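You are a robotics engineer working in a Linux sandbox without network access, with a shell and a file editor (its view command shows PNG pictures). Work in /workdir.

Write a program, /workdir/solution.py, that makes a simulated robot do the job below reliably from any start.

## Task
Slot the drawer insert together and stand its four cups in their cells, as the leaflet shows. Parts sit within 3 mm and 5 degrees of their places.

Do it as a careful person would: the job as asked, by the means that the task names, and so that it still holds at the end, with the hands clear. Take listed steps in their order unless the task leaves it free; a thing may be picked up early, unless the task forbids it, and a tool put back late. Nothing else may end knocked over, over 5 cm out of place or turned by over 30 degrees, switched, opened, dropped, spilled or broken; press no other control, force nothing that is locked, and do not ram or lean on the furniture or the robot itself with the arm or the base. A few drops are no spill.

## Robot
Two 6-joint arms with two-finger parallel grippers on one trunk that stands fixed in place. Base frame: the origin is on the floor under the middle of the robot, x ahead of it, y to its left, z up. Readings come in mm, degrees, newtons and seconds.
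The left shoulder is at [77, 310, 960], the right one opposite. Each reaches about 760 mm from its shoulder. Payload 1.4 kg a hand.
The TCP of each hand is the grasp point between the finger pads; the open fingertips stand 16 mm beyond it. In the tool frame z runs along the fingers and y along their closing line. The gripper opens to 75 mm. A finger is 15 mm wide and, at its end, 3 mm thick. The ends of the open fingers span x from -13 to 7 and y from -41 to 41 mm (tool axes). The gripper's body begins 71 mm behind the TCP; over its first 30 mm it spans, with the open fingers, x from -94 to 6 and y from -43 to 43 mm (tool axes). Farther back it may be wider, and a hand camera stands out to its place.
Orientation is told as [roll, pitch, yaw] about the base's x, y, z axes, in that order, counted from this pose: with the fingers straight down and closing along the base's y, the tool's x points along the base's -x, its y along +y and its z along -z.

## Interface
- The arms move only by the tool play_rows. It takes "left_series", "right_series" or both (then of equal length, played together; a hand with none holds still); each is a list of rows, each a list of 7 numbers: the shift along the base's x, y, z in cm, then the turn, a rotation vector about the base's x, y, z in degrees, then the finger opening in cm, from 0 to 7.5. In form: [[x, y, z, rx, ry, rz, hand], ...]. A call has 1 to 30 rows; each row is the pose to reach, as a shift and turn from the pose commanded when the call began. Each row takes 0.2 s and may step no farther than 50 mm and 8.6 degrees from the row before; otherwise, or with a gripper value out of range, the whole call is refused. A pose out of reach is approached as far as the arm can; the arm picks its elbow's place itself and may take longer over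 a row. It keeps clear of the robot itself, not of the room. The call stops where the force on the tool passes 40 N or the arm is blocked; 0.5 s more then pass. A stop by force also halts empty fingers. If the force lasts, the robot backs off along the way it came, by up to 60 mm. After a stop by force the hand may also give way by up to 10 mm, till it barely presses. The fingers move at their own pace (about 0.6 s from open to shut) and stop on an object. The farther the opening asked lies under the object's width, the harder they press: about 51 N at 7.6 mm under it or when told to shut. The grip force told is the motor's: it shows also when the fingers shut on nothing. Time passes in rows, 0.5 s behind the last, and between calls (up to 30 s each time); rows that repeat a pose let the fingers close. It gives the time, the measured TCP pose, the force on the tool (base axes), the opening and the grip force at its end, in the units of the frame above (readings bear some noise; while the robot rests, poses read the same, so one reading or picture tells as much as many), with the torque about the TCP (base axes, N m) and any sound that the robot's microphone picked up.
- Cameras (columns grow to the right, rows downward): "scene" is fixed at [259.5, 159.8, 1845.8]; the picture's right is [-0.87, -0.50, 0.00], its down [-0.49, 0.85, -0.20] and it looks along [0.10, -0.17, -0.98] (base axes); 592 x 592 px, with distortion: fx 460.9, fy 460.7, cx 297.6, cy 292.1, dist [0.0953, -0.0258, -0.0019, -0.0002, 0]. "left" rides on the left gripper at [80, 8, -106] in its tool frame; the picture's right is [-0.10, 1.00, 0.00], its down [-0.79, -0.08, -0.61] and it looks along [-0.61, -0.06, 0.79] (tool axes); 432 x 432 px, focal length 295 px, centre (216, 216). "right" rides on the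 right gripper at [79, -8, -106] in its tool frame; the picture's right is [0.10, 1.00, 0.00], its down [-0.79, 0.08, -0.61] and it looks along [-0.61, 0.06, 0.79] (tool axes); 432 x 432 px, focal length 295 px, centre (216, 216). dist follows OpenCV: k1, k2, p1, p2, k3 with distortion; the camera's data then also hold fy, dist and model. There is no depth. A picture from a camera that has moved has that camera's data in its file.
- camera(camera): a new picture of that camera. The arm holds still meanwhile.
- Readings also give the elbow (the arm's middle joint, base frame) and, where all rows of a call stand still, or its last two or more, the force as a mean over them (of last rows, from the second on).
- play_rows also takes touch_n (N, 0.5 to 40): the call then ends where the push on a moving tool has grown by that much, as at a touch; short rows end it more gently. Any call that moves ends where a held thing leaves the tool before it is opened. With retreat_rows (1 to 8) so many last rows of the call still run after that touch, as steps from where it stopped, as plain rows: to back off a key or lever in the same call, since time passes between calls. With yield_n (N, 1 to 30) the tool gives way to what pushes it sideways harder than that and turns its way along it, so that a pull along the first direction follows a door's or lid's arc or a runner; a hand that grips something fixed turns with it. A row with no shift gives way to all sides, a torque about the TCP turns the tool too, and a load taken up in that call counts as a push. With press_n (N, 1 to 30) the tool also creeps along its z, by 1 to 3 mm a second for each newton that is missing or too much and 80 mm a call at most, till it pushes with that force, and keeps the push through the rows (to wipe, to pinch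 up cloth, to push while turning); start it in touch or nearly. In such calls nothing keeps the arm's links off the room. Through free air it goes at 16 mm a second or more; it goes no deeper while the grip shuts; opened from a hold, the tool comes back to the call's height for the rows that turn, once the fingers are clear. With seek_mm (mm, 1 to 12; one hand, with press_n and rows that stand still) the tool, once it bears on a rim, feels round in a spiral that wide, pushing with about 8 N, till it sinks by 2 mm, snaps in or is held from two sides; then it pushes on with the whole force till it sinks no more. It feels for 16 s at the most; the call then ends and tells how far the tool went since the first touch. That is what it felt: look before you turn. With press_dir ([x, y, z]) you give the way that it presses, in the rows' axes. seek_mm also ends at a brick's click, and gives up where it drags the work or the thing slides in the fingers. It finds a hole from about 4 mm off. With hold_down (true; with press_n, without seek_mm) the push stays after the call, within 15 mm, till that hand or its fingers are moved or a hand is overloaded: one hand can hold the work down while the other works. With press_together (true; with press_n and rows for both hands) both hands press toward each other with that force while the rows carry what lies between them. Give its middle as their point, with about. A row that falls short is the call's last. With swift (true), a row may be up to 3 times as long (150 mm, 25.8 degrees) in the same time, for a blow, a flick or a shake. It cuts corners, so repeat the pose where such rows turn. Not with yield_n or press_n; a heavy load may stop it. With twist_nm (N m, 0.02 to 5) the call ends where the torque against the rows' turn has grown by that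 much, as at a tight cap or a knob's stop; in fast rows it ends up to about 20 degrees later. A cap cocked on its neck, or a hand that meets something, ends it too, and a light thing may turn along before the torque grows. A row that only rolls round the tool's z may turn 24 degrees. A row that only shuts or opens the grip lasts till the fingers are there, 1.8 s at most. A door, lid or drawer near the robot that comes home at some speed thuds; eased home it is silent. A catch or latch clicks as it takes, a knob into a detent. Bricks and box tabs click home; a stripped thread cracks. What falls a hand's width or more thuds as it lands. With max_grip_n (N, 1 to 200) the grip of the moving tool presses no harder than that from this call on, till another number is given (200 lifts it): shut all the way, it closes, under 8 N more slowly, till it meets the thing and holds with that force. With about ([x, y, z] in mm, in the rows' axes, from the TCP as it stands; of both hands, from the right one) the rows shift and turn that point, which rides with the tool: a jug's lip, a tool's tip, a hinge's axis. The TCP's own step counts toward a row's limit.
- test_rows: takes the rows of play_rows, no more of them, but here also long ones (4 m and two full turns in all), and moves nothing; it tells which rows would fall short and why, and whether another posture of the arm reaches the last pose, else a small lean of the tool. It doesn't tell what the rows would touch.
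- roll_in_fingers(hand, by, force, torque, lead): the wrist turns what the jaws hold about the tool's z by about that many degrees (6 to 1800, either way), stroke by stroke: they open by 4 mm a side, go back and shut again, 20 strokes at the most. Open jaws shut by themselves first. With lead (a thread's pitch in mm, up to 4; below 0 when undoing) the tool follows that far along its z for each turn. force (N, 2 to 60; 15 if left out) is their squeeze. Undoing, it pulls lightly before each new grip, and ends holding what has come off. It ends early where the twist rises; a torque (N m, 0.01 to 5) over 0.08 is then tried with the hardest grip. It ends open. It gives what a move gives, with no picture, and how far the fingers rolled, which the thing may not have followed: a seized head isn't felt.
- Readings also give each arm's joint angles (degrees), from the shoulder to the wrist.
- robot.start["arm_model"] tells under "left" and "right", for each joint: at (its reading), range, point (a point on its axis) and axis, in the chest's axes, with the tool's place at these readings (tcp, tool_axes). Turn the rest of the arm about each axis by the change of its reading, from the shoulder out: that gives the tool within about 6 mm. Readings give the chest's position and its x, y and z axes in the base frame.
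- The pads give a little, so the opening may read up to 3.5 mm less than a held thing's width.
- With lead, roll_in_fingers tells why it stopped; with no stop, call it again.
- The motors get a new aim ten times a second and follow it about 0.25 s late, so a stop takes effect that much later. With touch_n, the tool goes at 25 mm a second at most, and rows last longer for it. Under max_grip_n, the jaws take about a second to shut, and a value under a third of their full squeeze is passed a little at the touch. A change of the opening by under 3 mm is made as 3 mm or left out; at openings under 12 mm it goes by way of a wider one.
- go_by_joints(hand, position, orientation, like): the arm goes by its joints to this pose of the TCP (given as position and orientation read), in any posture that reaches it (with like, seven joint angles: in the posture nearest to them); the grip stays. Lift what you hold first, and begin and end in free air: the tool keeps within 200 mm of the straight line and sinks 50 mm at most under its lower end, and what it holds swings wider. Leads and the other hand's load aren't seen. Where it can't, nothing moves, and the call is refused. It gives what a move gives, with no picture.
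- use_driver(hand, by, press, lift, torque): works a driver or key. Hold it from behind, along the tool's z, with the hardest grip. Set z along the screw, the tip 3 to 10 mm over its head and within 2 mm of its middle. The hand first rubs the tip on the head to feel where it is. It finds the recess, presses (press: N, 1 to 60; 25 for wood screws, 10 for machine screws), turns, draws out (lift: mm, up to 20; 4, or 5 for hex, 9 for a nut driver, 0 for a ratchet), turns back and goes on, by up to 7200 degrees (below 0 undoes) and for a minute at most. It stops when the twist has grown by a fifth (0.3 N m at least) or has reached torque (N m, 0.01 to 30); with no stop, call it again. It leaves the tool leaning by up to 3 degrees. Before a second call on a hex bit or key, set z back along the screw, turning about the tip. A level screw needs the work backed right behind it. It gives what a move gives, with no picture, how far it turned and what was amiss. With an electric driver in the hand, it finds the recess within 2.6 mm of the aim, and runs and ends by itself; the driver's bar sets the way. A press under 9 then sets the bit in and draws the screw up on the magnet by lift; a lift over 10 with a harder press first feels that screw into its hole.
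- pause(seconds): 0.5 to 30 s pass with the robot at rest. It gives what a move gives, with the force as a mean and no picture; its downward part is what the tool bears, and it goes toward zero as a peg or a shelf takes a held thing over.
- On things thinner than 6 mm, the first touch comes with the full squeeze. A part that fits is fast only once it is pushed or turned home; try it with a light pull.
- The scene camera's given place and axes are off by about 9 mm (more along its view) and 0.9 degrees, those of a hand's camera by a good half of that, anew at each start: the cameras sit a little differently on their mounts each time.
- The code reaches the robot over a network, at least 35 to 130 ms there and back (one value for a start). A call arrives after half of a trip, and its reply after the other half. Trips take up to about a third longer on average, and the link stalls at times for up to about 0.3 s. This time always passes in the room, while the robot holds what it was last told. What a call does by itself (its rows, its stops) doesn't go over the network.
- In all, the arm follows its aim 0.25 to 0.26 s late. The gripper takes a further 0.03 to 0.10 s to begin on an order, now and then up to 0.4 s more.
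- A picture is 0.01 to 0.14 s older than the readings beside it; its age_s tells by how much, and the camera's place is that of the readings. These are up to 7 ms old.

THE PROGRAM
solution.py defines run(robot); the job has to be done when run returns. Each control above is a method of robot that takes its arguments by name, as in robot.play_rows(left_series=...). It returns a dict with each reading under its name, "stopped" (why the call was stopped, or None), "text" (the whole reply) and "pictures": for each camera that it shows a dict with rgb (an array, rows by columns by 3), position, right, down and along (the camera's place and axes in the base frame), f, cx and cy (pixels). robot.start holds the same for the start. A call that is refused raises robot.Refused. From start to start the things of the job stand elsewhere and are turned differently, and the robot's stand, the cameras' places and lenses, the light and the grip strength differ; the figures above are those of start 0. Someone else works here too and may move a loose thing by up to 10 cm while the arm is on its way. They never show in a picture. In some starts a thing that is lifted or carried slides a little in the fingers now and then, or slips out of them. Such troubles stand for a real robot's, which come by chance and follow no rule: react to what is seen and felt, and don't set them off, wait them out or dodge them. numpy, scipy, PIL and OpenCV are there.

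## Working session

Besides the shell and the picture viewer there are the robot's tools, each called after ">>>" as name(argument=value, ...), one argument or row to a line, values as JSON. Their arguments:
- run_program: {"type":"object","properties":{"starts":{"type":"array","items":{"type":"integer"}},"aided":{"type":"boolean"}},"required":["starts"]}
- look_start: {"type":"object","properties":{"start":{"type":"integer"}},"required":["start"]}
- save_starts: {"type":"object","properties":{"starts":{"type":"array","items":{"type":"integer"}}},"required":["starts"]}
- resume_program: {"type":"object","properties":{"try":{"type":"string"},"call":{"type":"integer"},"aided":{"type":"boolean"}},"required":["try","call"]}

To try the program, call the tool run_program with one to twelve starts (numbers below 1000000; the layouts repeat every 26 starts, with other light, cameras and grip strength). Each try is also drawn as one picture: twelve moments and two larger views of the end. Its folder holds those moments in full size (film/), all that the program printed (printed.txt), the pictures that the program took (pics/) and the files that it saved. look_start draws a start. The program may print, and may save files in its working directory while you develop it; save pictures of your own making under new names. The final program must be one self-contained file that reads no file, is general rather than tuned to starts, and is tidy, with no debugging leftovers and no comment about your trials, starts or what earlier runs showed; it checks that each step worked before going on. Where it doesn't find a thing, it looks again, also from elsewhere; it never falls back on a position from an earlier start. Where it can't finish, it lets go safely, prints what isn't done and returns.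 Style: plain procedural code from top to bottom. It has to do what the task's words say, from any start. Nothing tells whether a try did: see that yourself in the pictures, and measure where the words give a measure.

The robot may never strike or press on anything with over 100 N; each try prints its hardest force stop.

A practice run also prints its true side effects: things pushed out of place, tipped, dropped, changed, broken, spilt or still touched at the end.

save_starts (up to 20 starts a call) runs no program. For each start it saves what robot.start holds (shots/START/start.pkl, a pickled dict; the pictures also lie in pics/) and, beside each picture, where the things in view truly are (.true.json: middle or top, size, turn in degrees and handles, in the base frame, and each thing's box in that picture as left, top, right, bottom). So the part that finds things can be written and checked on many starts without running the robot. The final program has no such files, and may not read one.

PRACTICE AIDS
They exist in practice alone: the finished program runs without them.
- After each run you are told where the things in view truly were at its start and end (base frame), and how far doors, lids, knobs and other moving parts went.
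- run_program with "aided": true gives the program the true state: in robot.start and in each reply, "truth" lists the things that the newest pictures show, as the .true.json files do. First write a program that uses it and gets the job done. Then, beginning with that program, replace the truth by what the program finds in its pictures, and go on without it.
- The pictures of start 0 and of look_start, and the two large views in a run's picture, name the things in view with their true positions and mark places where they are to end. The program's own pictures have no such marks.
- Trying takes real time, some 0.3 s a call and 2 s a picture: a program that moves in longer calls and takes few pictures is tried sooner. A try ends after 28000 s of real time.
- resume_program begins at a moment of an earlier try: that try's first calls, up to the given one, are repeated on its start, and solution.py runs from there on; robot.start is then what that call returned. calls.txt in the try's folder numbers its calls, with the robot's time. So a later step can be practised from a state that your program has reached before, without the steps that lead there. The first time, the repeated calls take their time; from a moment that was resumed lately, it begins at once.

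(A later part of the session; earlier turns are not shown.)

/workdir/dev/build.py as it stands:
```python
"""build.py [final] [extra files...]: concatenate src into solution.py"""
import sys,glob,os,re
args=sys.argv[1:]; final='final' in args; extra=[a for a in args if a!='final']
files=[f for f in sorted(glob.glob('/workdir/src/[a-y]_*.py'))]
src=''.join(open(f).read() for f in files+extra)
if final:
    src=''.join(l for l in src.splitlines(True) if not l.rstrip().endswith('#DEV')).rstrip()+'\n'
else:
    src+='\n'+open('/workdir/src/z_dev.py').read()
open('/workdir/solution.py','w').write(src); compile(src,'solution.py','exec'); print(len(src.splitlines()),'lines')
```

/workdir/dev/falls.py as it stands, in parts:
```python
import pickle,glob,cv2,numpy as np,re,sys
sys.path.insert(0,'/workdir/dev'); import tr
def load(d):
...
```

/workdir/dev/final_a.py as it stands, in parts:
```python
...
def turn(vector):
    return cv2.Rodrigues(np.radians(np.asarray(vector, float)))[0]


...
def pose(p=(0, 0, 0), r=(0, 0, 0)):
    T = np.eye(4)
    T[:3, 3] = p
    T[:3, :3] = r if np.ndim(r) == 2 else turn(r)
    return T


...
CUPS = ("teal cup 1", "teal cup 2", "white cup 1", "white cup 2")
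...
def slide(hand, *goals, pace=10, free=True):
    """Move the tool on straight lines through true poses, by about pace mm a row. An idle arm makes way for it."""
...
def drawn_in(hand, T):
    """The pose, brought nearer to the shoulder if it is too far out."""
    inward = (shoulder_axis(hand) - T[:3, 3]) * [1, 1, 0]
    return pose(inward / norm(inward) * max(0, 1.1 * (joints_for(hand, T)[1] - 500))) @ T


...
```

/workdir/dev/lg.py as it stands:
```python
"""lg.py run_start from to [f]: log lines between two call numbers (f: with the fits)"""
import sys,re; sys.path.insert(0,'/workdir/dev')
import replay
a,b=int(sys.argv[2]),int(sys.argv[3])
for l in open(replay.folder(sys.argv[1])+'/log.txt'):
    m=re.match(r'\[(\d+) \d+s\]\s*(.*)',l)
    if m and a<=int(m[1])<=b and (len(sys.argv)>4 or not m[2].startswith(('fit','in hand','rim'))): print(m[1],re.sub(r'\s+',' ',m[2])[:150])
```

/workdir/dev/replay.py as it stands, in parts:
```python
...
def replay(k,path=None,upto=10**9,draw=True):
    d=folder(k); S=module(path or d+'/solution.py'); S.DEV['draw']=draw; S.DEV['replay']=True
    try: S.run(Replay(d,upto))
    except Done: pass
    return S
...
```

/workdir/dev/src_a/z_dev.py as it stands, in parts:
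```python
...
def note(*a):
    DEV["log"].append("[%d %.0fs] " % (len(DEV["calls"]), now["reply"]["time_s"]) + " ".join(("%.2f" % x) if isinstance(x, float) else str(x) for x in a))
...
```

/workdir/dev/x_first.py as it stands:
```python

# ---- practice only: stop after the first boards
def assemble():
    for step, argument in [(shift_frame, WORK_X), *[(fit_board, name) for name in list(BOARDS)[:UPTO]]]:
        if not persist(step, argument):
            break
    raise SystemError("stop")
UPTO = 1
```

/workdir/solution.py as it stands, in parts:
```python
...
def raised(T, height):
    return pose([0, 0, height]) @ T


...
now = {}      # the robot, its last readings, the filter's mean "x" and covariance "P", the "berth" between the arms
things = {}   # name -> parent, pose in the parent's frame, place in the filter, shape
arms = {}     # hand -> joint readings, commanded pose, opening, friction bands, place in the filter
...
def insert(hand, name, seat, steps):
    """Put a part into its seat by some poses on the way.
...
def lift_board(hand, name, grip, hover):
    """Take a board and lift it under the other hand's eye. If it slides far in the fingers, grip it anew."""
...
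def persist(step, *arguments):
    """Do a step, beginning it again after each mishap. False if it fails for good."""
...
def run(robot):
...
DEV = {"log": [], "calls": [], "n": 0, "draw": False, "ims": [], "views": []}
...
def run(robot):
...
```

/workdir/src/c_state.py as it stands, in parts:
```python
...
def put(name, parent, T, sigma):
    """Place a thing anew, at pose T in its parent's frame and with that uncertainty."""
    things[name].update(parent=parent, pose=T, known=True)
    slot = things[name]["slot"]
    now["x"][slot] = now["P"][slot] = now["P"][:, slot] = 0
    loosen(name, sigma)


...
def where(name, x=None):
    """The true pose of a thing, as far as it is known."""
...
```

```bash
cd /workdir; for s in 1001 1002 188; do echo == $s; python3 dev/lg.py 29_$s 30 90 | grep -v "TRUTH\|view\|hover\|step"; done; cat dev/tr.py | head -30
```

```text
== 1001
33 frame [4.34 2.41 0. 0. 0. 0.53]
33 ===== fit_board short 1
42 grip short 1 [-0.67 1.05 -0.44 -0.06 -0.24 -0.08] gap 5.10 54.10
45 LIFTED ['short 1'] -2.34 -0.86 gap 5.10
46 parks right -95.69
81 SEAT short 1 [ 0.29 -0.8 -0.29] [ 0.36 -0.04 0.11] True
== 1002
38 grip short 1 [-1.18 -0.07 -0.15 0.05 -0.28 0.25] gap 5.30 53.70
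41 LIFTED ['short 1'] -1.22 0.45 gap 5.30
42 parks right -95.59
83 SEAT short 1 [0.29 0.02 0.37] [ 0.44 -0.04 0.01] True
== 188
30 frame [ 4.23 6.9 -0. -0. 0. 0.89]
30 ===== fit_board short 1
38 grip short 1 [ 0.26 0.57 -0.23 -0.03 -0.06 -0.01] gap 5.10 58.50
41 LIFTED ['short 1'] -0.86 0.10 gap 5.10
42 parks right -101.39
79 SEAT short 1 [ 0.34 -0.43 0.31] [ 0.45 -0.06 0.05] True
"""tr.py run: true cup offsets (aided runs) at the TRUTH moments"""
import sys,glob,re,pickle,numpy as np
np.set_printoptions(precision=1,suppress=True,linewidth=200)
CELLS=np.array([(109.5,90.75),(109.5,-30.25),(46.5,30.25),(46.5,-90.75)])
def things(rep):
    t=rep.get('truth'); return t['things'] if isinstance(t,dict) else t
def frame_of(T):
    """frame pose from the frame and the boards"""
    f=[t for t in T if t['name']=='insert frame']
    if not f: return None
    f=f[0]; c=np.array(f['centre'][:2]); a=np.radians(f['yaw']+90)
    A=[[1/.29,0,0],[0,1/.29,0],[0,0,1/np.radians(.29)]]; b=[0,0,0]
    R=np.array([[np.cos(a),-np.sin(a)],[np.sin(a),np.cos(a)]])
    for t in T:
        if t['name'] in('short divider','long divider') and abs(t['centre'][2]-771)<2:
            p=R.T@(t['centre'][:2]-c); dy=(t['yaw']-f['yaw']+45)%90-45
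            A.append([0,0,1/np.radians(.35)]); b.append(np.radians(dy)/np.radians(.35))
            if t['name'][0]=='s':
                n=min((78,15),key=lambda v:abs(v-p[0])); A+= [[1/.4,0,0],[0,1/.6,n/.6]]; b+=[(p[0]-n)/.4,p[1]/.6]
            else:
                n=min((-60.5,0,60.5),key=lambda v:abs(v-p[1])); A+=[[1/.6,0,-n/.6],[0,1/.4,0]]; b+=[p[0]/.6,(p[1]-n)/.4]
    d=np.linalg.lstsq(np.array(A),np.array(b),rcond=None)[0]; c=c+R@d[:2]; a+=d[2]
    return c,np.array([[np.cos(a),-np.sin(a)],[np.sin(a),np.cos(a)]])
def offsets(T):
    F=frame_of(T); out={}
    if F is None: return out
    for t in T:
        if 'cup' in t['name'] and 'insert' in t['name']:
            p=F[1].T@(t['centre'][:2]-F[0]); k=np.linalg.norm(CELLS-p,axis=1).argmin()
            if np.linalg.norm(CELLS[k]-p)<15: out[k]=np.r_[p-CELLS[k],t['centre'][2]-779,t['tilt']]
```

```bash
cd /workdir; for s in 1001 1002 188; do echo == $s; grep "in hand" runs/029_start$s/log.txt | head -3; done; echo; for s in 1001 1002; do echo == old $s; python3 dev/lg.py 24_$s 28 50 | grep -v "TRUTH"; done; cat runs/025_start1002/calls.txt | head -50 | tail -22 | cut -c1-170
```

```text
== 1001
[56 100s]    in hand [-0.74  0.24 -3.49  0.56  3.24  0.02]
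[59 102s]    in hand [-0.79  0.23 -3.3   0.6   3.2   0.  ]
[62 104s]    in hand [-1.01  0.25 -3.19  0.66  3.2   0.  ]
== 1002
[52 99s]    in hand [-0.18  0.18 -4.78  0.43  3.3   0.16]
[57 103s]    in hand [-0.28  0.19 -4.7   0.43  3.31  0.15]
[61 106s]    in hand [-0.2   0.21 -4.79  0.44  3.32  0.16]
== 188
[52 97s]    in hand [ 0.66  0.23 -0.3   0.39 -0.17  0.01]
[57 101s]    in hand [ 0.71  0.21 -0.37  0.42 -0.17 -0.  ]
[60 103s]    in hand [ 0.74  0.21 -0.27  0.42 -0.21 -0.  ]

== old 1001
29 frame [ 4.42 2.35 0. -0. 0. 1.01]
29 ===== fit_board short 1
38 grip short 1 [ 0.02 -0.2 0.17 0.02 0.02 0.04] gap 5.10 54.30
41 STOPPED stopped in row 15 (left hand): the held thing left the tool; the commanded pose is now the measured one []
41 MISHAP the short 1 slipped out of the left hand
41 ===== fit_board short 1
43 LAST short 1 [523.23 37.16 839.24] -78.69
46 view left -10 40 380
48 view left -60 35 380
50 MISSED ['rack'] -> []
50 view right 55 40 380
50 parks left -42.77
== old 1002
28 view left -40 42 380
30 frame [ 1.5 3.92 -0. -0. 0. 0.93]
30 ===== fit_board short 1
39 grip short 1 [-0.3 0.76 0.19 -0.1 -0.08 -0.15] gap 5.30 53.90
41 view right 35 60 341.00
43 MISSED ['short 1'] -> []
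48 MISSED ['short 1'] -> []
49 hover [-0.95 1.14 10.71 0.76 11.36 -0.14] True
20 35.0 s play_rows
21 36.2 s play_rows
22 38.6 s play_rows
23 41.0 s play_rows
24 46.0 s play_rows
25 47.2 s play_rows
26 49.0 s play_rows
27 51.7 s play_rows
28 53.7 s play_rows
29 56.9 s play_rows
30 57.0 s camera
31 60.3 s play_rows
32 60.4 s camera
33 63.2 s play_rows
34 63.3 s camera
35 65.4 s play_rows
36 66.6 s play_rows
37 67.8 s play_rows
38 70.2 s play_rows
39 72.6 s play_rows
40 75.7 s play_rows
41 75.7 s camera
```

```bash
cd /workdir; cat dev/replay.py; ls runs/026_start1001 runs/024_start1001; ls -t dev/*.py | head -12; tail -30 runs/026_start1001/solution.py 2>/dev/null
```

```text
"""replay.py run [solution]: rerun a try offline on its recorded replies, drawing the fits to /workdir/pics/r/"""
import sys,glob,pickle,cv2,os,shutil,importlib.util,numpy as np
class Done(BaseException): pass
def folder(k):
    a,_,b=str(k).partition('_'); return sorted(glob.glob(f'/workdir/runs/{int(a):03d}_start{b or "*"}'))[0]
class Replay:
    Refused=RuntimeError
    def __init__(s,d,upto=10**9):
        s.d=d; start,s.calls=pickle.load(open(d+'/calls.pkl','rb')); s.i=0; s.upto=upto; s.files=dict(zip([i for i,c in enumerate(s.calls,1) if c[2]['pictures']],[f for f in sorted(glob.glob(d+'/pics/*.png'),key=lambda f:int(os.path.basename(f).split('_')[0])) if '/000_' not in f])); s.start=s.fill(start,0)
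    def fill(s,rep,i):
        rep=dict(rep); rep['pictures']={c:{**p,'rgb':cv2.imread(s.files[i] if i else f'{s.d}/pics/000_{c}.png')[...,::-1].copy()} for c,p in rep['pictures'].items()}; return rep
    def __getattr__(s,name):
        def call(**kw):
            if s.i>=min(len(s.calls),s.upto): raise Done()
            n,k,rep=s.calls[s.i]; s.i+=1
            if n!=name or k.get('camera')!=kw.get('camera'): print('diverged at',s.i,n,name); raise Done()
            return s.fill(rep,s.i)
        return call
def module(path):
    spec=importlib.util.spec_from_file_location('sol',path); S=importlib.util.module_from_spec(spec); spec.loader.exec_module(S); return S
def replay(k,path=None,upto=10**9,draw=True):
    d=folder(k); S=module(path or d+'/solution.py'); S.DEV['draw']=draw; S.DEV['replay']=True
    try: S.run(Replay(d,upto))
    except Done: pass
    return S
def dump(S):
    shutil.rmtree('/workdir/pics/r',ignore_errors=True); os.makedirs('/workdir/pics/r')
    for j,(i,c,names,good,jpg) in enumerate(S.DEV['ims']):
        open(f'/workdir/pics/r/{i:03d}_{c}_{j}{"" if good else "_BAD"}.jpg','wb').write(jpg.tobytes())
if __name__=='__main__':
    S=replay(sys.argv[1],sys.argv[2] if len(sys.argv)>2 and sys.argv[2]!='-' else None,int(sys.argv[3]) if len(sys.argv)>3 else 10**9); dump(S)
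    open('/workdir/pics/r/log.txt','w').write('\n'.join(S.DEV['log'])+'\n'); print(len(S.DEV['ims']),'fits')
runs/024_start1001:
calls.pkl
calls.txt
film
film.png
log.txt
pics
printed.txt
solution.py
views.pkl

runs/026_start1001:
calls.txt
film
film.png
pics
printed.txt
solution.py
dev/x_first.py
dev/inh.py
dev/falls.py
dev/final_a.py
dev/x_gather.py
dev/x_drop.py
dev/leaf.py
dev/evs.py
dev/crop.py
dev/evp.py
dev/post.py
dev/zoom.py
def run(robot):
    s = robot.start
    print(s["time_s"], s["left_position"], s["left_finger_gap"], s["left_gripper_force"], s["stopped"])
    r = robot.camera(camera="scene")
    t = r.get("truth")
    t = t["things"] if isinstance(t, dict) else t
    print([(k["centre"], k["yaw"], k["tilt"], k["foot_top_z"]) for k in t if "short" in k["name"]])
```

```bash
cd /workdir; cat > dev/mkresume.py <<'E'
"""mkresume.py run_start call code: solution.py = current sources, going on from the filter state at that call with the given code"""
import sys,pickle,base64,zlib,subprocess,textwrap; sys.path.insert(0,'/workdir/dev')
import replay
S=replay.replay(sys.argv[1],None,int(sys.argv[2]),False)
state=({k:v for k,v in S.now.items() if k not in('robot',)},S.things,S.arms)
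state[0]['reply']={k:v for k,v in state[0]['reply'].items() if k not in('pictures','truth')}
blob=base64.b64encode(zlib.compress(pickle.dumps(state))).decode()
open('/tmp/x_resume.py','w').write('\nimport pickle,base64,zlib\nSTATE="%s"\ndef run(robot):\n    a,b,c=pickle.loads(zlib.decompress(base64.b64decode(STATE))); now.update(a,robot=robot); things.update(b); arms.update(c)\n'%blob+textwrap.indent(sys.argv[3],'    ')+'\n')
subprocess.run(['python3','/workdir/dev/build.py',*sys.argv[4:],'/tmp/x_resume.py'])
print({h:S.arms[h]['holds'] for h in S.HANDS}); print(S.DEV['log'][-1][:150])
E
cat > /tmp/code.txt <<'E'
global take
_take = take
def take(*a):
    global take
    take = _take
things["short 1"]["parent"] = "left"
g = things["short 1"]["grip"][1]
lift_board("left", "short 1", raised(g, -2), 42)
persist(fit_board, "short 1")
E
python3 dev/mkresume.py 24_1001 38 "$(cat /tmp/code.txt)"; sed -n 36,42p runs/024_start1001/calls.txt; sed -n 36,42p runs/024_start1002/calls.txt
```

```text
1903 lines
{'left': 'short 1', 'right': None}
[38 70s]    grip short 1 [ 0.02 -0.2   0.17  0.02  0.02  0.04] gap 5.10 54.30
36 64.9 s play_rows
37 67.3 s play_rows
38 69.6 s play_rows
39 72.6 s play_rows
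40 76.8 s play_rows
41 78.8 s pause
42 81.4 s play_rows
36 66.6 s play_rows
37 67.8 s play_rows
38 70.2 s play_rows
39 72.6 s play_rows
40 75.7 s play_rows
41 80.3 s play_rows
42 84.8 s play_rows
```

>>> resume_program(
  try="024_start1001",
  call=38,
  aided=true,
)

```text
start 1001: the program ran to its end; ended at 75 s after 2 calls; force stops 0; side effects: none; picture: runs/030_start1001/film.png
truly, at the start (base frame, mm): insert frame middle [564.0, 3.0, 768.0], turned -89.0 degrees; short divider middle [525.0, 279.0, 765.0], turned 0.0 degrees; short divider middle [525.0, 211.0, 765.0], turned 0.0 degrees; long divider middle [525.0, 313.0, 765.0], turned 0.0 degrees; long divider middle [525.0, 245.0, 765.0], turned 0.0 degrees; long divider middle [525.0, 177.0, 765.0], turned 0.0 degrees; walnut rest bar middle [525.0, -160.0, 757.0], turned 0.0 degrees; teal insert cup middle [625.0, -246.0, 773.0], turned 96.0 degrees; white insert cup middle [505.0, -262.0, 773.0], turned 91.0 degrees; white insert cup middle [722.0, -318.0, 773.0], turned 51.0 degrees; teal insert cup middle [358.0, -278.0, 773.0], turned -93.0 degrees; brown mailer left inner wall middle [490.0, -398.0, 741.0], turned to 0.0 degrees (shut 90.0, open 0.0); brown mailer left wall top middle [490.0, -433.0, 741.0], turned to 0.0 degrees (shut 90.0, open 0.0); brown mailer left front ear middle [397.0, -478.0, 741.0], turned to -0.0 degrees (shut 90.0, open 0.0); brown mailer left outer wall middle [490.0, -469.0, 741.0], turned to 0.0 degrees (shut 90.0, open 0.0); brown mailer left back ear middle [583.0, -478.0, 741.0], turned to 0.0 degrees (shut 90.0, open 0.0)
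truly, at the end (base frame, mm): insert frame middle [444.0, 13.0, 768.0], turned -90.0 degrees; short divider middle [525.0, 279.0, 765.0], turned 0.0 degrees; short divider middle [503.0, 211.0, 765.0], turned 0.0 degrees; long divider middle [525.0, 313.0, 765.0], turned 0.0 degrees; long divider middle [525.0, 245.0, 765.0], turned 0.0 degrees; long divider middle [525.0, 177.0, 765.0], turned 0.0 degrees; walnut rest bar middle [525.0, -160.0, 757.0], turned 0.0 degrees; teal insert cup middle [625.0, -246.0, 773.0], turned 96.0 degrees; white insert cup middle [505.0, -262.0, 773.0], turned 91.0 degrees; white insert cup middle [722.0, -318.0, 773.0], turned 51.0 degrees; teal insert cup middle [358.0, -278.0, 773.0], turned -93.0 degrees; brown mailer left front ear middle [397.0, -478.0, 741.0], turned to -0.0 degrees (shut 90.0, open 0.0); brown mailer front wall middle [396.0, -600.0, 741.0], turned to 0.0 degrees (shut 90.0, open 0.0); brown mailer left outer wall middle [490.0, -469.0, 741.0], turned to 0.0 degrees (shut 90.0, open 0.0); brown mailer left wall top middle [490.0, -433.0, 741.0], turned to 0.0 degrees (shut 90.0, open 0.0); brown mailer left inner wall middle [490.0, -398.0, 741.0], turned to 0.0 degrees (shut 90.0, open 0.0)
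truly, parts that move: brown mailer left inner wall turns from 90 (shut) to 0 (open) degrees: 0 at the start, 0 to 0 on the way, 0 at the end; brown mailer left wall top turns from 90 (shut) to 0 (open) degrees: 0 at the start, 0 to 0 on the way, 0 at the end; brown mailer left front ear turns from 90 (shut) to 0 (open) degrees: -0 at the start, -0 to -0 on the way, -0 at the end; brown mailer left outer wall turns from 90 (shut) to 0 (open) degrees: 0 at the start, 0 to 0 on the way, 0 at the end; brown mailer left back ear turns from 90 (shut) to 0 (open) degrees: 0 at the start, 0 to 0 on the way, 0 at the end; brown mailer front wall turns from 90 (shut) to 0 (open) degrees: 0 at the start, 0 to 0 on the way, 0 at the end
~~^^^^^^^^^^^^^^^^^^^^^^^^^^^^^^^^^^^^^^^^^^^^^^^^^^^^^^^^^^^^^^^^^^^^^^^^^^^^^^^^^^^^^^^^^^^^^^^^^
  File "solution.py", line 873, in slide
    if follow({hand: within_range(path)}, free) or not arms_met() or arms[OTHER[hand]]["holds"]:
       ~~~~~~^^^^^^^^^^^^^^^^^^^^^^^^^^^^^^^^^^
  File "solution.py", line 836, in follow
    done = play(commands)
  File "solution.py", line 799, in play
    check_holds()
    ~~~~~~~~~~~^^
  File "solution.py", line 812, in check_holds
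    raise Mishap(f"the {name} slipped out of the {hand} hand")
<run_path>.Mishap: the short 1 slipped out of the left hand
```

```bash
cd /workdir; cat > dev/code_lift.txt <<'E'
global take
_take = take
name = arms["left"]["holds"]
def take(*a):
    global take
    take = _take
    things[name]["parent"] = "left"
things[name]["parent"] = "rack"
persist(fit_board, name)
E
python3 dev/mkresume.py 24_1001 38 "$(cat dev/code_lift.txt)"
```

```text
1903 lines
{'left': 'short 1', 'right': None}
[38 70s]    grip short 1 [ 0.02 -0.2   0.17  0.02  0.02  0.04] gap 5.10 54.30
```

>>> resume_program(
  try="024_start1001",
  call=38,
  aided=true,
)

```text
start 1001: the program ran to its end; ended at 142 s after 61 calls; force stops 0; side effects: none; picture: runs/031_start1001/film.png
truly, at the start (base frame, mm): insert frame middle [564.0, 3.0, 768.0], turned -89.0 degrees; short divider middle [525.0, 279.0, 765.0], turned 0.0 degrees; short divider middle [525.0, 211.0, 765.0], turned 0.0 degrees; long divider middle [525.0, 313.0, 765.0], turned 0.0 degrees; long divider middle [525.0, 245.0, 765.0], turned 0.0 degrees; long divider middle [525.0, 177.0, 765.0], turned 0.0 degrees; walnut rest bar middle [525.0, -160.0, 757.0], turned 0.0 degrees; teal insert cup middle [625.0, -246.0, 773.0], turned 96.0 degrees; white insert cup middle [505.0, -262.0, 773.0], turned 91.0 degrees; white insert cup middle [722.0, -318.0, 773.0], turned 51.0 degrees; teal insert cup middle [358.0, -278.0, 773.0], turned -93.0 degrees; brown mailer left inner wall middle [490.0, -398.0, 741.0], turned to 0.0 degrees (shut 90.0, open 0.0); brown mailer left wall top middle [490.0, -433.0, 741.0], turned to 0.0 degrees (shut 90.0, open 0.0); brown mailer left front ear middle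 [397.0, -478.0, 741.0], turned to -0.0 degrees (shut 90.0, open 0.0); brown mailer left outer wall middle [490.0, -469.0, 741.0], turned to 0.0 degrees (shut 90.0, open 0.0); brown mailer left back ear middle [583.0, -478.0, 741.0], turned to 0.0 degrees (shut 90.0, open 0.0)
truly, at the end (base frame, mm): insert frame middle [444.0, 13.0, 768.0], turned -90.0 degrees; short divider middle [525.0, 279.0, 765.0], turned 0.0 degrees; short divider middle [523.0, 14.0, 771.0], turned -90.0 degrees; long divider middle [525.0, 313.0, 765.0], turned 0.0 degrees; long divider middle [525.0, 245.0, 765.0], turned 0.0 degrees; long divider middle [525.0, 177.0, 765.0], turned 0.0 degrees; walnut rest bar middle [525.0, -160.0, 757.0], turned 0.0 degrees; teal insert cup middle [625.0, -246.0, 773.0], turned 96.0 degrees; white insert cup middle [505.0, -262.0, 773.0], turned 91.0 degrees; white insert cup middle [722.0, -318.0, 773.0], turned 51.0 degrees; teal insert cup middle [358.0, -278.0, 773.0], turned -93.0 degrees; leaflet middle [869.0, -19.0, 873.0], turned -85.0 degrees; brown mailer left inner wall middle [490.0, -398.0, 741.0], turned to 0.0 degrees (shut 90.0, open 0.0); brown mailer left wall top middle [490.0, -433.0, 741.0], turned to 0.0 degrees (shut 90.0, open 0.0); brown mailer left front ear middle [397.0, -478.0, 741.0], turned to -0.0 degrees (shut 90.0, open 0.0); brown mailer left outer wall middle [490.0, -469.0, 741.0], turned to 0.0 degrees (shut 90.0, open 0.0)
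truly, parts that move: brown mailer left inner wall turns from 90 (shut) to 0 (open) degrees: 0 at the start, 0 to 0 on the way, 0 at the end; brown mailer left wall top turns from 90 (shut) to 0 (open) degrees: 0 at the start, 0 to 0 on the way, 0 at the end; brown mailer left front ear turns from 90 (shut) to 0 (open) degrees: -0 at the start, -0 to -0 on the way, -0 at the end; brown mailer left outer wall turns from 90 (shut) to 0 (open) degrees: 0 at the start, 0 to 0 on the way, 0 at the end; brown mailer left back ear turns from 90 (shut) to 0 (open) degrees: 0 at the start, 0 to 0 on the way, 0 at the end; brown mailer front wall turns from 90 (shut) to 0 (open) degrees: 0 at the start, 0 to 0 on the way, 0 at the end
```

```bash
cd /workdir; python3 dev/lg.py 31_1001 0 90 f| grep -v "TRUTH\|hover\|step" | head -30
```

```text
0 ===== fit_board short 1
1 view right 70 65 370
3 fit right u0.7 short1:49/70
3 LIFTED ['short 1'] -2.78 0.30 gap 5.10
4 parks right -93.74
6 view right 35 60 341.00
8 fit right u2.8 frame:87/100 short1:59/75
9 fit left u2.3 frame:76/90 short1:13/20
13 fit right u1.8 frame:56/62 short1:65/81
14 fit left u1.3 frame:76/87 short1:13/20
14 in hand [-1.57 0.26 -5.75 0.55 3.78 0.04]
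16 fit right u1.2 frame:63/70 short1:61/75
17 fit left u1.2 frame:75/86 short1:13/20
17 in hand [-1.81 0.27 -5.52 0.58 3.79 0.01]
19 fit right u0.8 frame:56/62 short1:65/80
20 fit left u0.8 frame:77/89 short1:13/20
20 in hand [-1.91 0.26 -5.46 0.59 3.82 -0. ]
22 fit right u0.6 frame:54/60 short1:59/75
23 fit left u0.6 frame:78/89 short1:14/20
23 in hand [-1.74 0.27 -5.81 0.66 3.84 -0.01]
25 fit right u1.3 frame:55/60 short1:56/68
26 fit left u1.5 frame:81/90 short1:13/21
26 in hand [-1.39 0.25 -5.79 0.64 3.74 -0.04]
26 ROCK [-1.14 -0.01 5.93 -0.15 -1.34 0.16] high 8.8 F [-10.1 6. 0.3]
26 NOT IN
28 view right 40 60 341.00
30 fit right u1.1 frame:80/91 short1:62/72
31 fit left u1.9 frame:77/91 short1:13/21
35 fit right u0.9 frame:67/76 short1:64/78
36 fit left u0.4 frame:76/88 short1:13/20
```

```bash
cd /workdir; cat > dev/x_slide.py <<'E'

# ---- practice only: stage slid holds
ST = {"odd": None, "had": set()}
_take, _rise, _lift_board = take, rise, lift_board
def st_rng():
    if "rng" not in ST:
        ST["rng"] = np.random.default_rng(int(now["robot"].start["pictures"]["scene"]["rgb"].astype(np.int64).sum()) % 1000003)
    return ST["rng"]
def take(hand, name, grip, hover, opening, force):
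    if name in CUPS or name in ST["had"] or things[name]["parent"] not in ("rack", "holder"):
        return _take(hand, name, grip, hover, opening, force)
    ST["had"].add(name); r = st_rng()
    most = 19 if name == "bar" else 25
    swing, drop = [(r.uniform(12, 30), r.uniform(0, 8)), (r.uniform(0, 8), r.uniform(10, most)), (r.uniform(8, 22), r.uniform(8, 18))][r.integers(3)]
    if name == "bar": drop = min(drop, 12)
    odd = pose(grip[:3, 3] + [0, 0, drop], turn([0, -swing, 0]) @ grip[:3, :3])
    _take(hand, name, odd, hover, opening, force)
    things[name]["grip"] = hand, raised(grip, 2), hover, opening, force
    ST["odd"] = grip, where(name) @ grip
    note("   STAGED", name, drop, swing)
def rise(hand, height):
    if ST["odd"] is None: return _rise(hand, height)
    (grip, tool), ST["odd"] = ST["odd"], None
    name = arms[hand]["holds"]
    goal = drawn_in(hand, raised(tool, height))
    slide(hand, raised(where(hand), 30), pose(goal[:3, 3], where(hand)[:3, :3]), pace=12, free=False)
    slide(hand, goal)
    put(name, hand, inv(grip), [1.5, 0.4, 1.5, 0.5, 0.8, 0.5])
E
sed -i 's/^UPTO = .*/UPTO = 6/; s/    raise SystemError("stop")/    raise Stop()\nclass Stop(BaseException): pass\n_run0 = run\ndef run(robot):\n    try: _run0(robot)\n    except Stop: print(list(now["done"]))/' dev/x_first.py; python3 dev/build.py dev/x_first.py dev/x_slide.py
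```

```text
1930 lines
```

>>> run_program(
  starts=[1001,1002,188],
  aided=true,
)

```text
start 1001: the program ran to its end; ended at 655 s after 462 calls; force stops 0; side effects: none; picture: runs/032_start1001/film.png
truly, at the start (base frame, mm): insert frame middle [564.0, 3.0, 768.0], turned -89.0 degrees; short divider middle [525.0, 279.0, 765.0], turned 0.0 degrees; short divider middle [525.0, 211.0, 765.0], turned 0.0 degrees; long divider middle [525.0, 313.0, 765.0], turned 0.0 degrees; long divider middle [525.0, 245.0, 765.0], turned 0.0 degrees; long divider middle [525.0, 177.0, 765.0], turned 0.0 degrees; walnut rest bar middle [525.0, -160.0, 757.0], turned 0.0 degrees; teal insert cup middle [625.0, -246.0, 773.0], turned 96.0 degrees; white insert cup middle [505.0, -262.0, 773.0], turned 91.0 degrees; white insert cup middle [722.0, -318.0, 773.0], turned 51.0 degrees; teal insert cup middle [358.0, -278.0, 773.0], turned -93.0 degrees; brown mailer left inner wall middle [490.0, -398.0, 741.0], turned to 0.0 degrees (shut 90.0, open 0.0); brown mailer left wall top middle [490.0, -433.0, 741.0], turned to 0.0 degrees (shut 90.0, open 0.0); brown mailer left front ear middle [397.0, -478.0, 741.0], turned to -0.0 degrees (shut 90.0, open 0.0); brown mailer left outer wall middle [490.0, -469.0, 741.0], turned to 0.0 degrees (shut 90.0, open 0.0); brown mailer left back ear middle [583.0, -478.0, 741.0], turned to 0.0 degrees (shut 90.0, open 0.0)
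truly, at the end (base frame, mm): insert frame middle [444.0, 13.0, 768.0], turned -90.0 degrees; short divider middle [459.0, 13.0, 771.0], turned -90.0 degrees; short divider middle [522.0, 12.0, 771.0], turned -90.0 degrees; long divider middle [444.0, 73.0, 771.0], turned 0.0 degrees; long divider middle [444.0, 12.0, 771.0], turned 0.0 degrees; long divider middle [443.0, -48.0, 771.0], turned 0.0 degrees; walnut rest bar middle [374.0, 13.0, 789.0], turned 90.0 degrees; teal insert cup middle [625.0, -246.0, 773.0], turned 96.0 degrees; white insert cup middle [505.0, -262.0, 773.0], turned 91.0 degrees; white insert cup middle [722.0, -318.0, 773.0], turned 51.0 degrees; teal insert cup middle [358.0, -278.0, 773.0], turned -93.0 degrees; brown mailer left inner wall middle [490.0, -398.0, 741.0], turned to 0.0 degrees (shut 90.0, open 0.0)
truly, parts that move: brown mailer left inner wall turns from 90 (shut) to 0 (open) degrees: 0 at the start, 0 to 0 on the way, 0 at the end; brown mailer left wall top turns from 90 (shut) to 0 (open) degrees: 0 at the start, 0 to 0 on the way, 0 at the end; brown mailer left front ear turns from 90 (shut) to 0 (open) degrees: -0 at the start, -0 to -0 on the way, -0 at the end; brown mailer left outer wall turns from 90 (shut) to 0 (open) degrees: 0 at the start, 0 to 0 on the way, 0 at the end; brown mailer left back ear turns from 90 (shut) to 0 (open) degrees: 0 at the start, 0 to 0 on the way, 0 at the end; brown mailer front wall turns from 90 (shut) to 0 (open) degrees: 0 at the start, 0 to 0 on the way, 0 at the end
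['short 1', 'short 2', 'long 1', 'long 2', 'long 3', 'bar']

start 1002: the program ran to its end; ended at 664 s after 475 calls; force stops 0; side effects: none; picture: runs/032_start1002/film.png
truly, at the start (base frame, mm): insert frame middle [542.0, 14.0, 768.0], turned -88.0 degrees; short divider middle [525.0, 279.0, 765.0], turned 0.0 degrees; short divider middle [525.0, 211.0, 765.0], turned 0.0 degrees; long divider middle [525.0, 313.0, 765.0], turned 0.0 degrees; long divider middle [525.0, 245.0, 765.0], turned 0.0 degrees; long divider middle [525.0, 177.0, 765.0], turned 0.0 degrees; walnut rest bar middle [525.0, -160.0, 757.0], turned 0.0 degrees; teal insert cup middle [622.0, -235.0, 773.0], turned 170.0 degrees; white insert cup middle [367.0, -270.0, 773.0], turned 43.0 degrees; white insert cup middle [766.0, -219.0, 773.0], turned 159.0 degrees; teal insert cup middle [532.0, -265.0, 773.0], turned -32.0 degrees; brown mailer left front ear middle [397.0, -478.0, 741.0], turned to -0.0 degrees (shut 90.0, open 0.0); brown mailer front wall middle [396.0, -600.0, 741.0], turned to 0.0 degrees (shut 90.0, open 0.0); brown mailer left outer wall middle [490.0, -469.0, 741.0], turned to 0.0 degrees (shut 90.0, open 0.0); brown mailer left wall top middle [490.0, -433.0, 741.0], turned to 0.0 degrees (shut 90.0, open 0.0); brown mailer left inner wall middle [490.0, -398.0, 741.0], turned to 0.0 degrees (shut 90.0, open 0.0)
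truly, at the end (base frame, mm): insert frame middle [444.0, 14.0, 768.0], turned -89.0 degrees; short divider middle [459.0, 15.0, 771.0], turned -89.0 degrees; short divider middle [522.0, 16.0, 771.0], turned -89.0 degrees; long divider middle [444.0, 75.0, 771.0], turned 1.0 degrees; long divider middle [445.0, 14.0, 771.0], turned 1.0 degrees; long divider middle [446.0, -46.0, 771.0], turned 1.0 degrees; walnut rest bar middle [375.0, 14.0, 789.0], turned 91.0 degrees; teal insert cup middle [622.0, -235.0, 773.0], turned 170.0 degrees; white insert cup middle [367.0, -270.0, 773.0], turned 43.0 degrees; white insert cup middle [766.0, -219.0, 773.0], turned 159.0 degrees; teal insert cup middle [532.0, -265.0, 773.0], turned -32.0 degrees; brown mailer left inner wall middle [490.0, -398.0, 741.0], turned to 0.0 degrees (shut 90.0, open 0.0)
truly, parts that move: brown mailer left front ear turns from 90 (shut) to 0 (open) degrees: -0 at the start, -0 to -0 on the way, -0 at the end; brown mailer front wall turns from 90 (shut) to 0 (open) degrees: 0 at the start, 0 to 0 on the way, 0 at the end; brown mailer left outer wall turns from 90 (shut) to 0 (open) degrees: 0 at the start, 0 to 0 on the way, 0 at the end; brown mailer left wall top turns from 90 (shut) to 0 (open) degrees: 0 at the start, 0 to 0 on the way, 0 at the end; brown mailer left inner wall turns from 90 (shut) to 0 (open) degrees: 0 at the start, 0 to 0 on the way, 0 at the end; brown mailer left back ear turns from 90 (shut) to 0 (open) degrees: 0 at the start, 0 to 0 on the way, 0 at the end; brown mailer left lid wing turns from 90 (shut) to 0 (open) degrees: 0 at the start, 0 to 0 on the way, 0 at the end
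['short 1', 'short 2', 'long 1', 'long 2', 'long 3', 'bar']

start 188: the program ran to its end; ended at 341 s after 232 calls; force stops 0; side effects: none; picture: runs/032_start188/film.png
truly, at the start (base frame, mm): insert frame middle [487.0, 22.0, 768.0], turned -91.0 degrees; short divider middle [525.0, 279.0, 765.0], turned 0.0 degrees; short divider middle [525.0, 211.0, 765.0], turned 0.0 degrees; long divider middle [525.0, 313.0, 765.0], turned 0.0 degrees; long divider middle [525.0, 245.0, 765.0], turned 0.0 degrees; long divider middle [525.0, 177.0, 765.0], turned 0.0 degrees; walnut rest bar middle [525.0, -160.0, 757.0], turned 0.0 degrees; teal insert cup middle [618.0, -288.0, 773.0], turned -14.0 degrees; white insert cup middle [385.0, -282.0, 773.0], turned 46.0 degrees; white insert cup middle [725.0, -274.0, 773.0], turned 121.0 degrees; teal insert cup middle [491.0, -262.0, 773.0], turned -96.0 degrees; brown mailer left front ear middle [397.0, -478.0, 741.0], turned to -0.0 degrees (shut 90.0, open 0.0); brown mailer front wall middle [396.0, -600.0, 741.0], turned to 0.0 degrees (shut 90.0, open 0.0); brown mailer left outer wall middle [490.0, -469.0, 741.0], turned to 0.0 degrees (shut 90.0, open 0.0); brown mailer left wall top middle [490.0, -433.0, 741.0], turned to 0.0 degrees (shut 90.0, open 0.0); brown mailer left inner wall middle [490.0, -398.0, 741.0], turned to 0.0 degrees (shut 90.0, open 0.0)
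truly, at the end (base frame, mm): insert frame middle [435.0, 16.0, 768.0], turned -89.0 degrees; short divider middle [541.0, 278.0, 765.0], turned 0.0 degrees; short divider middle [513.0, 17.0, 771.0], turned -89.0 degrees; long divider middle [525.0, 313.0, 765.0], turned 0.0 degrees; long divider middle [525.0, 245.0, 765.0], turned 0.0 degrees; long divider middle [525.0, 177.0, 765.0], turned 0.0 degrees; walnut rest bar middle [525.0, -160.0, 757.0], turned 0.0 degrees; teal insert cup middle [618.0, -288.0, 773.0], turned -14.0 degrees; white insert cup middle [385.0, -282.0, 773.0], turned 46.0 degrees; white insert cup middle [725.0, -274.0, 773.0], turned 121.0 degrees; teal insert cup middle [491.0, -262.0, 773.0], turned -96.0 degrees; leaflet middle [820.0, 129.0, 873.0], turned -90.0 degrees
truly, parts that move: brown mailer left front ear turns from 90 (shut) to 0 (open) degrees: -0 at the start, -0 to -0 on the way, -0 at the end; brown mailer front wall turns from 90 (shut) to 0 (open) degrees: 0 at the start, 0 to 0 on the way, 0 at the end; brown mailer left outer wall turns from 90 (shut) to 0 (open) degrees: 0 at the start, 0 to 0 on the way, 0 at the end; brown mailer left wall top turns from 90 (shut) to 0 (open) degrees: 0 at the start, 0 to 0 on the way, 0 at the end; brown mailer left inner wall turns from 90 (shut) to 0 (open) degrees: 0 at the start, 0 to 0 on the way, 0 at the end; brown mailer left back ear turns from 90 (shut) to 0 (open) degrees: 0 at the start, 0 to 0 on the way, 0 at the end
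Gave up: the left hand missed the short 2.
['short 1']
```

```bash
cd /workdir; for s in 1001 1002 188; do echo == $s; python3 dev/lg.py 32_$s 30 900 | grep "STAGED\|SLID\|LIFTED\|stand\|MISHAP\|STOP\|DROP\|grip\|NOT" | cut -c1-130| head -44; done
```

```text
== 1001
34 grip short 1 [ 1.04 0.09 0.24 -0.08 0.3 0.08] gap 5.10 54.60
34 STAGED short 1 7.60 15.25
38 SLID ['short 1'] -1.35 14.43 gap 5.10
41 stand ['rack', 'short 1'] [ 4.38 14.79] [-1.04 0.16 45.5 0.29 15.44 -0.2 ] F [-0.2 -0.8 3.2]
42 TRUTH stand short 1
44 stand ['rack', 'short 1'] [ 4.82 14.91] [ 2.49 0.56 35.48 0.26 14.98 -0.05] F [-1.1 -0.4 1.6]
45 TRUTH stand short 1
47 stand ['rack', 'short 1'] [ 3.6 13.94] [ 6.04 -1.17 27.02 -0.44 11.97 0.01] F [0.8 0.7 3.7]
48 TRUTH stand short 1
50 stand ['rack', 'short 1'] [ 3.82 11.1 ] [ 9.17 -1.42 14.89 -0.13 7.29 0.28] F [-0.2 0.7 4.8]
51 TRUTH stand short 1
53 stands ['rack', 'short 1'] [11.63 -1.18 1.61 1.68 0.67 0.86]
54 TRUTH stands short 1
59 grip short 1 [ 0.9 0.86 -0.72 -0.06 0.26 -0.02] gap 5.30 54.20
62 LIFTED ['short 1'] 1.42 -0.87 gap 5.30
114 grip short 2 [ 1.22 -0.25 -0.26 0.05 0.17 0.07] gap 5.10 54.00
114 STAGED short 2 7.58 27.12
118 SLID ['short 2'] 1.62 26.90 gap 5.10
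121 stand ['rack', 'short 2'] [ 6.14 27.13] [ 7.26 -0.82 68.89 0.03 27.14 -0.15] F [-6.4 -0.8 -0.1]
122 TRUTH stand short 2
124 stand ['rack', 'short 2'] [ 5.49 27.23] [16.82 -0.01 60.87 -0.04 25.87 -0.16] F [-2. -0.4 3.4]
125 TRUTH stand short 2
127 stand ['rack', 'short 2'] [ 7.88 20.65] [22.48 -0.36 47.15 -0.23 15.23 -0.02] F [4.1 0.3 1. ]
128 TRUTH stand short 2
130 stand ['rack', 'short 2'] [ 6.34 11.66] [21.48 -1.02 23.3 -0.26 5.54 -0.06] F [0.6 0.8 4.7]
131 TRUTH stand short 2
133 stands ['rack', 'short 2'] [20.03 -0.86 19.01 -1.14 0.94 0.39]
134 TRUTH stands short 2
137 grip short 2 [ 1.14 -0.02 -0.23 -0.03 0.17 -0.02] gap 5.10 54.20
140 LIFTED ['short 2'] 4.72 3.10 gap 5.10
183 grip long 1 [-0.31 -0.16 -0.16 0.02 0.02 0. ] gap 4.80 54.00
183 STAGED long 1 21.40 6.78
185 STOPPED stopped in row 7 (left hand): the held thing left the tool; the commanded pose is now the measured one []
185 MISHAP the long 1 slipped out of the left hand
190 DROPPED long 1 rack True [-4.45 -0.38 -0.04 0.05 0.06 0.11]
199 grip long 1 [ 1.36 0.05 -0.11 -0.13 0.24 0.09] gap 5.30 53.90
202 LIFTED ['long 1'] -1.42 -0.46 gap 5.30
252 grip long 2 [ 0.03 0.7 0.34 -0.15 -0.11 -0.05] gap 5.10 54.10
252 STAGED long 2 10.13 11.51
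256 SLID ['long 2'] 3.77 11.40 gap 5.10
259 stand ['rack', 'long 2'] [ 7.39 11.57] [-0.82 -0.42 44.12 0.49 11.99 -0.03] F [-0.4 -1.5 2.7]
260 TRUTH stand long 2
262 stand ['rack', 'long 2'] [ 7.21 11.51] [ 1.71 0.15 30.83 0.26 11.89 -0.02] F [ 0.1 -1.7 2.2]
263 TRUTH stand long 2
== 1002
40 grip short 1 [ 0.27 0.89 -0.01 -0.05 -0.06 -0.12] gap 5.10 54.10
40 STAGED short 1 5.39 18.97
44 SLID ['short 1'] 5.30 13.00 gap 5.10
47 stand ['rack', 'short 1'] [ 9.76 15.94] [-5.07 -0.06 46.49 0.17 16.08 0.41] F [-0.9 -0.6 2.3]
48 TRUTH stand short 1
50 stand ['rack', 'short 1'] [ 5.01 19.1 ] [ 0.22 1.67 40.4 0.25 19.55 0.3 ] F [-7.6 1.4 -0.2]
51 TRUTH stand short 1
53 stand ['rack', 'short 1'] [ 3.19 14.55] [11.6 -1.31 35.12 -0.42 11.99 0.52] F [1.1 1.2 5.1]
54 TRUTH stand short 1
56 stand ['rack', 'short 1'] [ 3.54 13.78] [13.58 -1.32 18.11 -0.3 9.01 0.86] F [-0.5 1.7 5.9]
57 TRUTH stand short 1
59 stands ['rack', 'short 1'] [15.53 -1.4 12.3 0.06 5.11 1.04]
60 TRUTH stands short 1
64 grip short 1 [ 0.91 0.49 0.86 0.15 0.13 -0.3 ] gap 5.30 54.10
67 LIFTED ['short 1'] 0.79 -0.87 gap 5.30
116 grip short 2 [ 0.14 0.65 0.1 -0.17 0.05 -0.11] gap 5.10 54.50
116 STAGED short 2 8.90 8.77
120 LIFTED ['short 2'] 2.69 8.43 gap 5.10
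174 grip long 1 [-1.16 -0.22 0.08 0.11 -0.09 -0.07] gap 4.90 54.10
174 STAGED long 1 21.00 2.78
176 STOPPED stopped in row 7 (left hand): the held thing left the tool; the commanded pose is now the measured one []
176 MISHAP the long 1 slipped out of the left hand
181 DROPPED long 1 rack True [-5.41 -0.51 0.01 0.04 -0. -0.04]
192 grip long 1 [ 0.4 -0.86 0.87 0.02 -0. 0.04] gap 5.30 53.70
195 LIFTED ['long 1'] -2.82 -0.23 gap 5.30
251 grip long 2 [-0.5 0.08 0.07 -0. -0.21 -0.06] gap 4.90 53.80
251 STAGED long 2 17.04 8.00
255 SLID ['long 2'] 9.99 7.57 gap 4.80
258 stand ['rack', 'long 2'] [13.92 8.01] [-3.35 -1.13 34.26 0.1 8.65 0.03] F [ 0.4 -0.3 2. ]
259 TRUTH stand long 2
261 stand ['rack', 'long 2'] [14.06 8.03] [-0.26 -0.18 24.75 0.06 8.11 0.09] F [ 0.4 -0.4 2.6]
262 TRUTH stand long 2
264 stand ['rack', 'long 2'] [13.94 7.96] [-0.04 0.54 17.92 0.29 7.41 0.19] F [-1.1 0.1 2.7]
265 TRUTH stand long 2
267 stand ['rack', 'long 2'] [13.33 7.83] [ 4.82 -0.66 13.52 -0.06 5.42 0.09] F [-0.7 0.4 3.4]
268 TRUTH stand long 2
270 stands ['rack', 'long 2'] [ 4.92 -0.82 0.78 0.6 0.29 0.31]
271 TRUTH stands long 2
276 grip long 2 [ 0. -0.59 0.21 0.03 -0.09 -0.15] gap 5.30 53.60
279 SLID ['long 2'] 15.23 1.91 gap 4.80
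282 stand ['rack', 'long 2'] [16.61 2.03] [-2.22 -2.61 29.95 0.68 2.34 -0.3 ] F [ 0.3 -0.4 2.4]
283 TRUTH stand long 2
285 stand ['rack', 'long 2'] [16.47 2. ] [-1.89 -0.61 14.48 0.37 2.28 -0.07] F [-0.4 -1.8 2.6]
286 TRUTH stand long 2
== 188
39 grip short 1 [-1.11 0.38 -0.11 -0.03 -0.13 -0.4 ] gap 4.80 59.00
39 STAGED short 1 16.66 2.51
43 SLID ['short 1'] 8.52 2.29 gap 4.80
46 stand ['rack', 'short 1'] [14.71 2.97] [-2.72 -2.66 24.12 -0.14 3.28 0.3 ] F [ 0.6 -1.4 3.2]
47 TRUTH stand short 1
49 stand ['rack', 'short 1'] [14.74 2.88] [-0.52 -0.36 15.16 0.31 3.26 0.22] F [ 1.1 -0.4 2.6]
50 TRUTH stand short 1
52 stand ['rack', 'short 1'] [14.38 2.59] [-1. -0.08 13.57 0.35 2.91 0.32] F [-0.2 -0.8 1.3]
53 TRUTH stand short 1
55 stand ['rack', 'short 1'] [14.02 2.79] [-2.62 -0.4 7.26 0.31 2.94 0.45] F [-0.2 -0.5 1.7]
56 TRUTH stand short 1
58 stands ['rack', 'short 1'] [-2.41 -0.43 2.4 3.26 0.41 0.58]
59 TRUTH stands short 1
64 grip short 1 [-1.01 -0.16 -0.47 -0.04 -0.25 -0.06] gap 5.10 59.30
67 LIFTED ['short 1'] 0.82 -0.16 gap 4.90
115 grip short 2 [ 1.18 0.25 0.72 -0.13 0.34 -0.02] gap 4.90 58.80
115 STAGED short 2 3.23 17.61
119 SLID ['short 2'] -2.39 16.97 gap 4.90
122 stand ['rack', 'short 2'] [ 0.43 17.74] [ 4.97 0.17 53.69 -0.02 17.84 0. ] F [-5.1 -0.9 0.5]
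123 TRUTH stand short 2
125 stand ['rack', 'short 2'] [ 0.48 17.82] [ 6.13 0.27 42.3 0.1 17.54 -0.01] F [ 1. -0.2 2.1]
126 TRUTH stand short 2
128 stand ['rack', 'short 2'] [-0.27 16.66] [ 7.48 -0.01 30.29 0.03 14.15 -0.02] F [ 1. -1.1 3.5]
129 TRUTH stand short 2
131 stand ['rack', 'short 2'] [-0.7 17.11] [15.27 -1.15 22.46 0. 11.24 -0.08] F [-1.8 0.4 6.5]
132 TRUTH stand short 2
134 stands ['rack'] [14.43 -1.13 22.72 -0.19 12.13 -0.1 ]
135 TRUTH stands short 2
138 grip short 2 [-0.2 0.09 -0.39 -0.03 0.01 -0.01] gap 0.00 45.00
141 MISHAP the left hand missed the short 2
154 grip short 2 [ 0.7 0.07 0.65 -0.05 0.15 0.05] gap 4.70 59.40
157 SLID ['short 2'] 22.61 -11.95 gap 4.70
160 stand ['rack', 'short 2'] [ 24.7 -11.89] [ -2.11 -0.38 45.39 -0.19 -11.66 0.37] F [-0.5 0.1 2.3]
161 TRUTH stand short 2
163 stand ['rack', 'short 2'] [ 25.63 -11.69] [ -2.41 -0.18 31.18 -0.38 -11.54 0.32] F [ 7.8 -0.2 -0.6]
164 TRUTH stand short 2
166 stand ['rack', 'short 2'] [ 25.05 -11.69] [ 4.65 -0.37 23.14 -0.56 -11.63 0.37] F [-8.5 0.7 -0.5]
167 TRUTH stand short 2
169 stand ['rack', 'short 2'] [26.65 -9.91] [10.14 0.49 10.95 -0.28 -9.51 0.44] F [-8.3 -0.4 0.1]
170 TRUTH stand short 2
172 stands ['rack', 'short 2'] [ 13.79 0.36 2.55 2.28 -11.53 0.75]
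173 TRUTH stands short 2
176 grip short 2 [-1.2 -0.03 -0.77 -0.03 0.02 0.13] gap 4.70 59.40
179 SLID ['short 2'] 17.41 -0.32 gap 4.70
```

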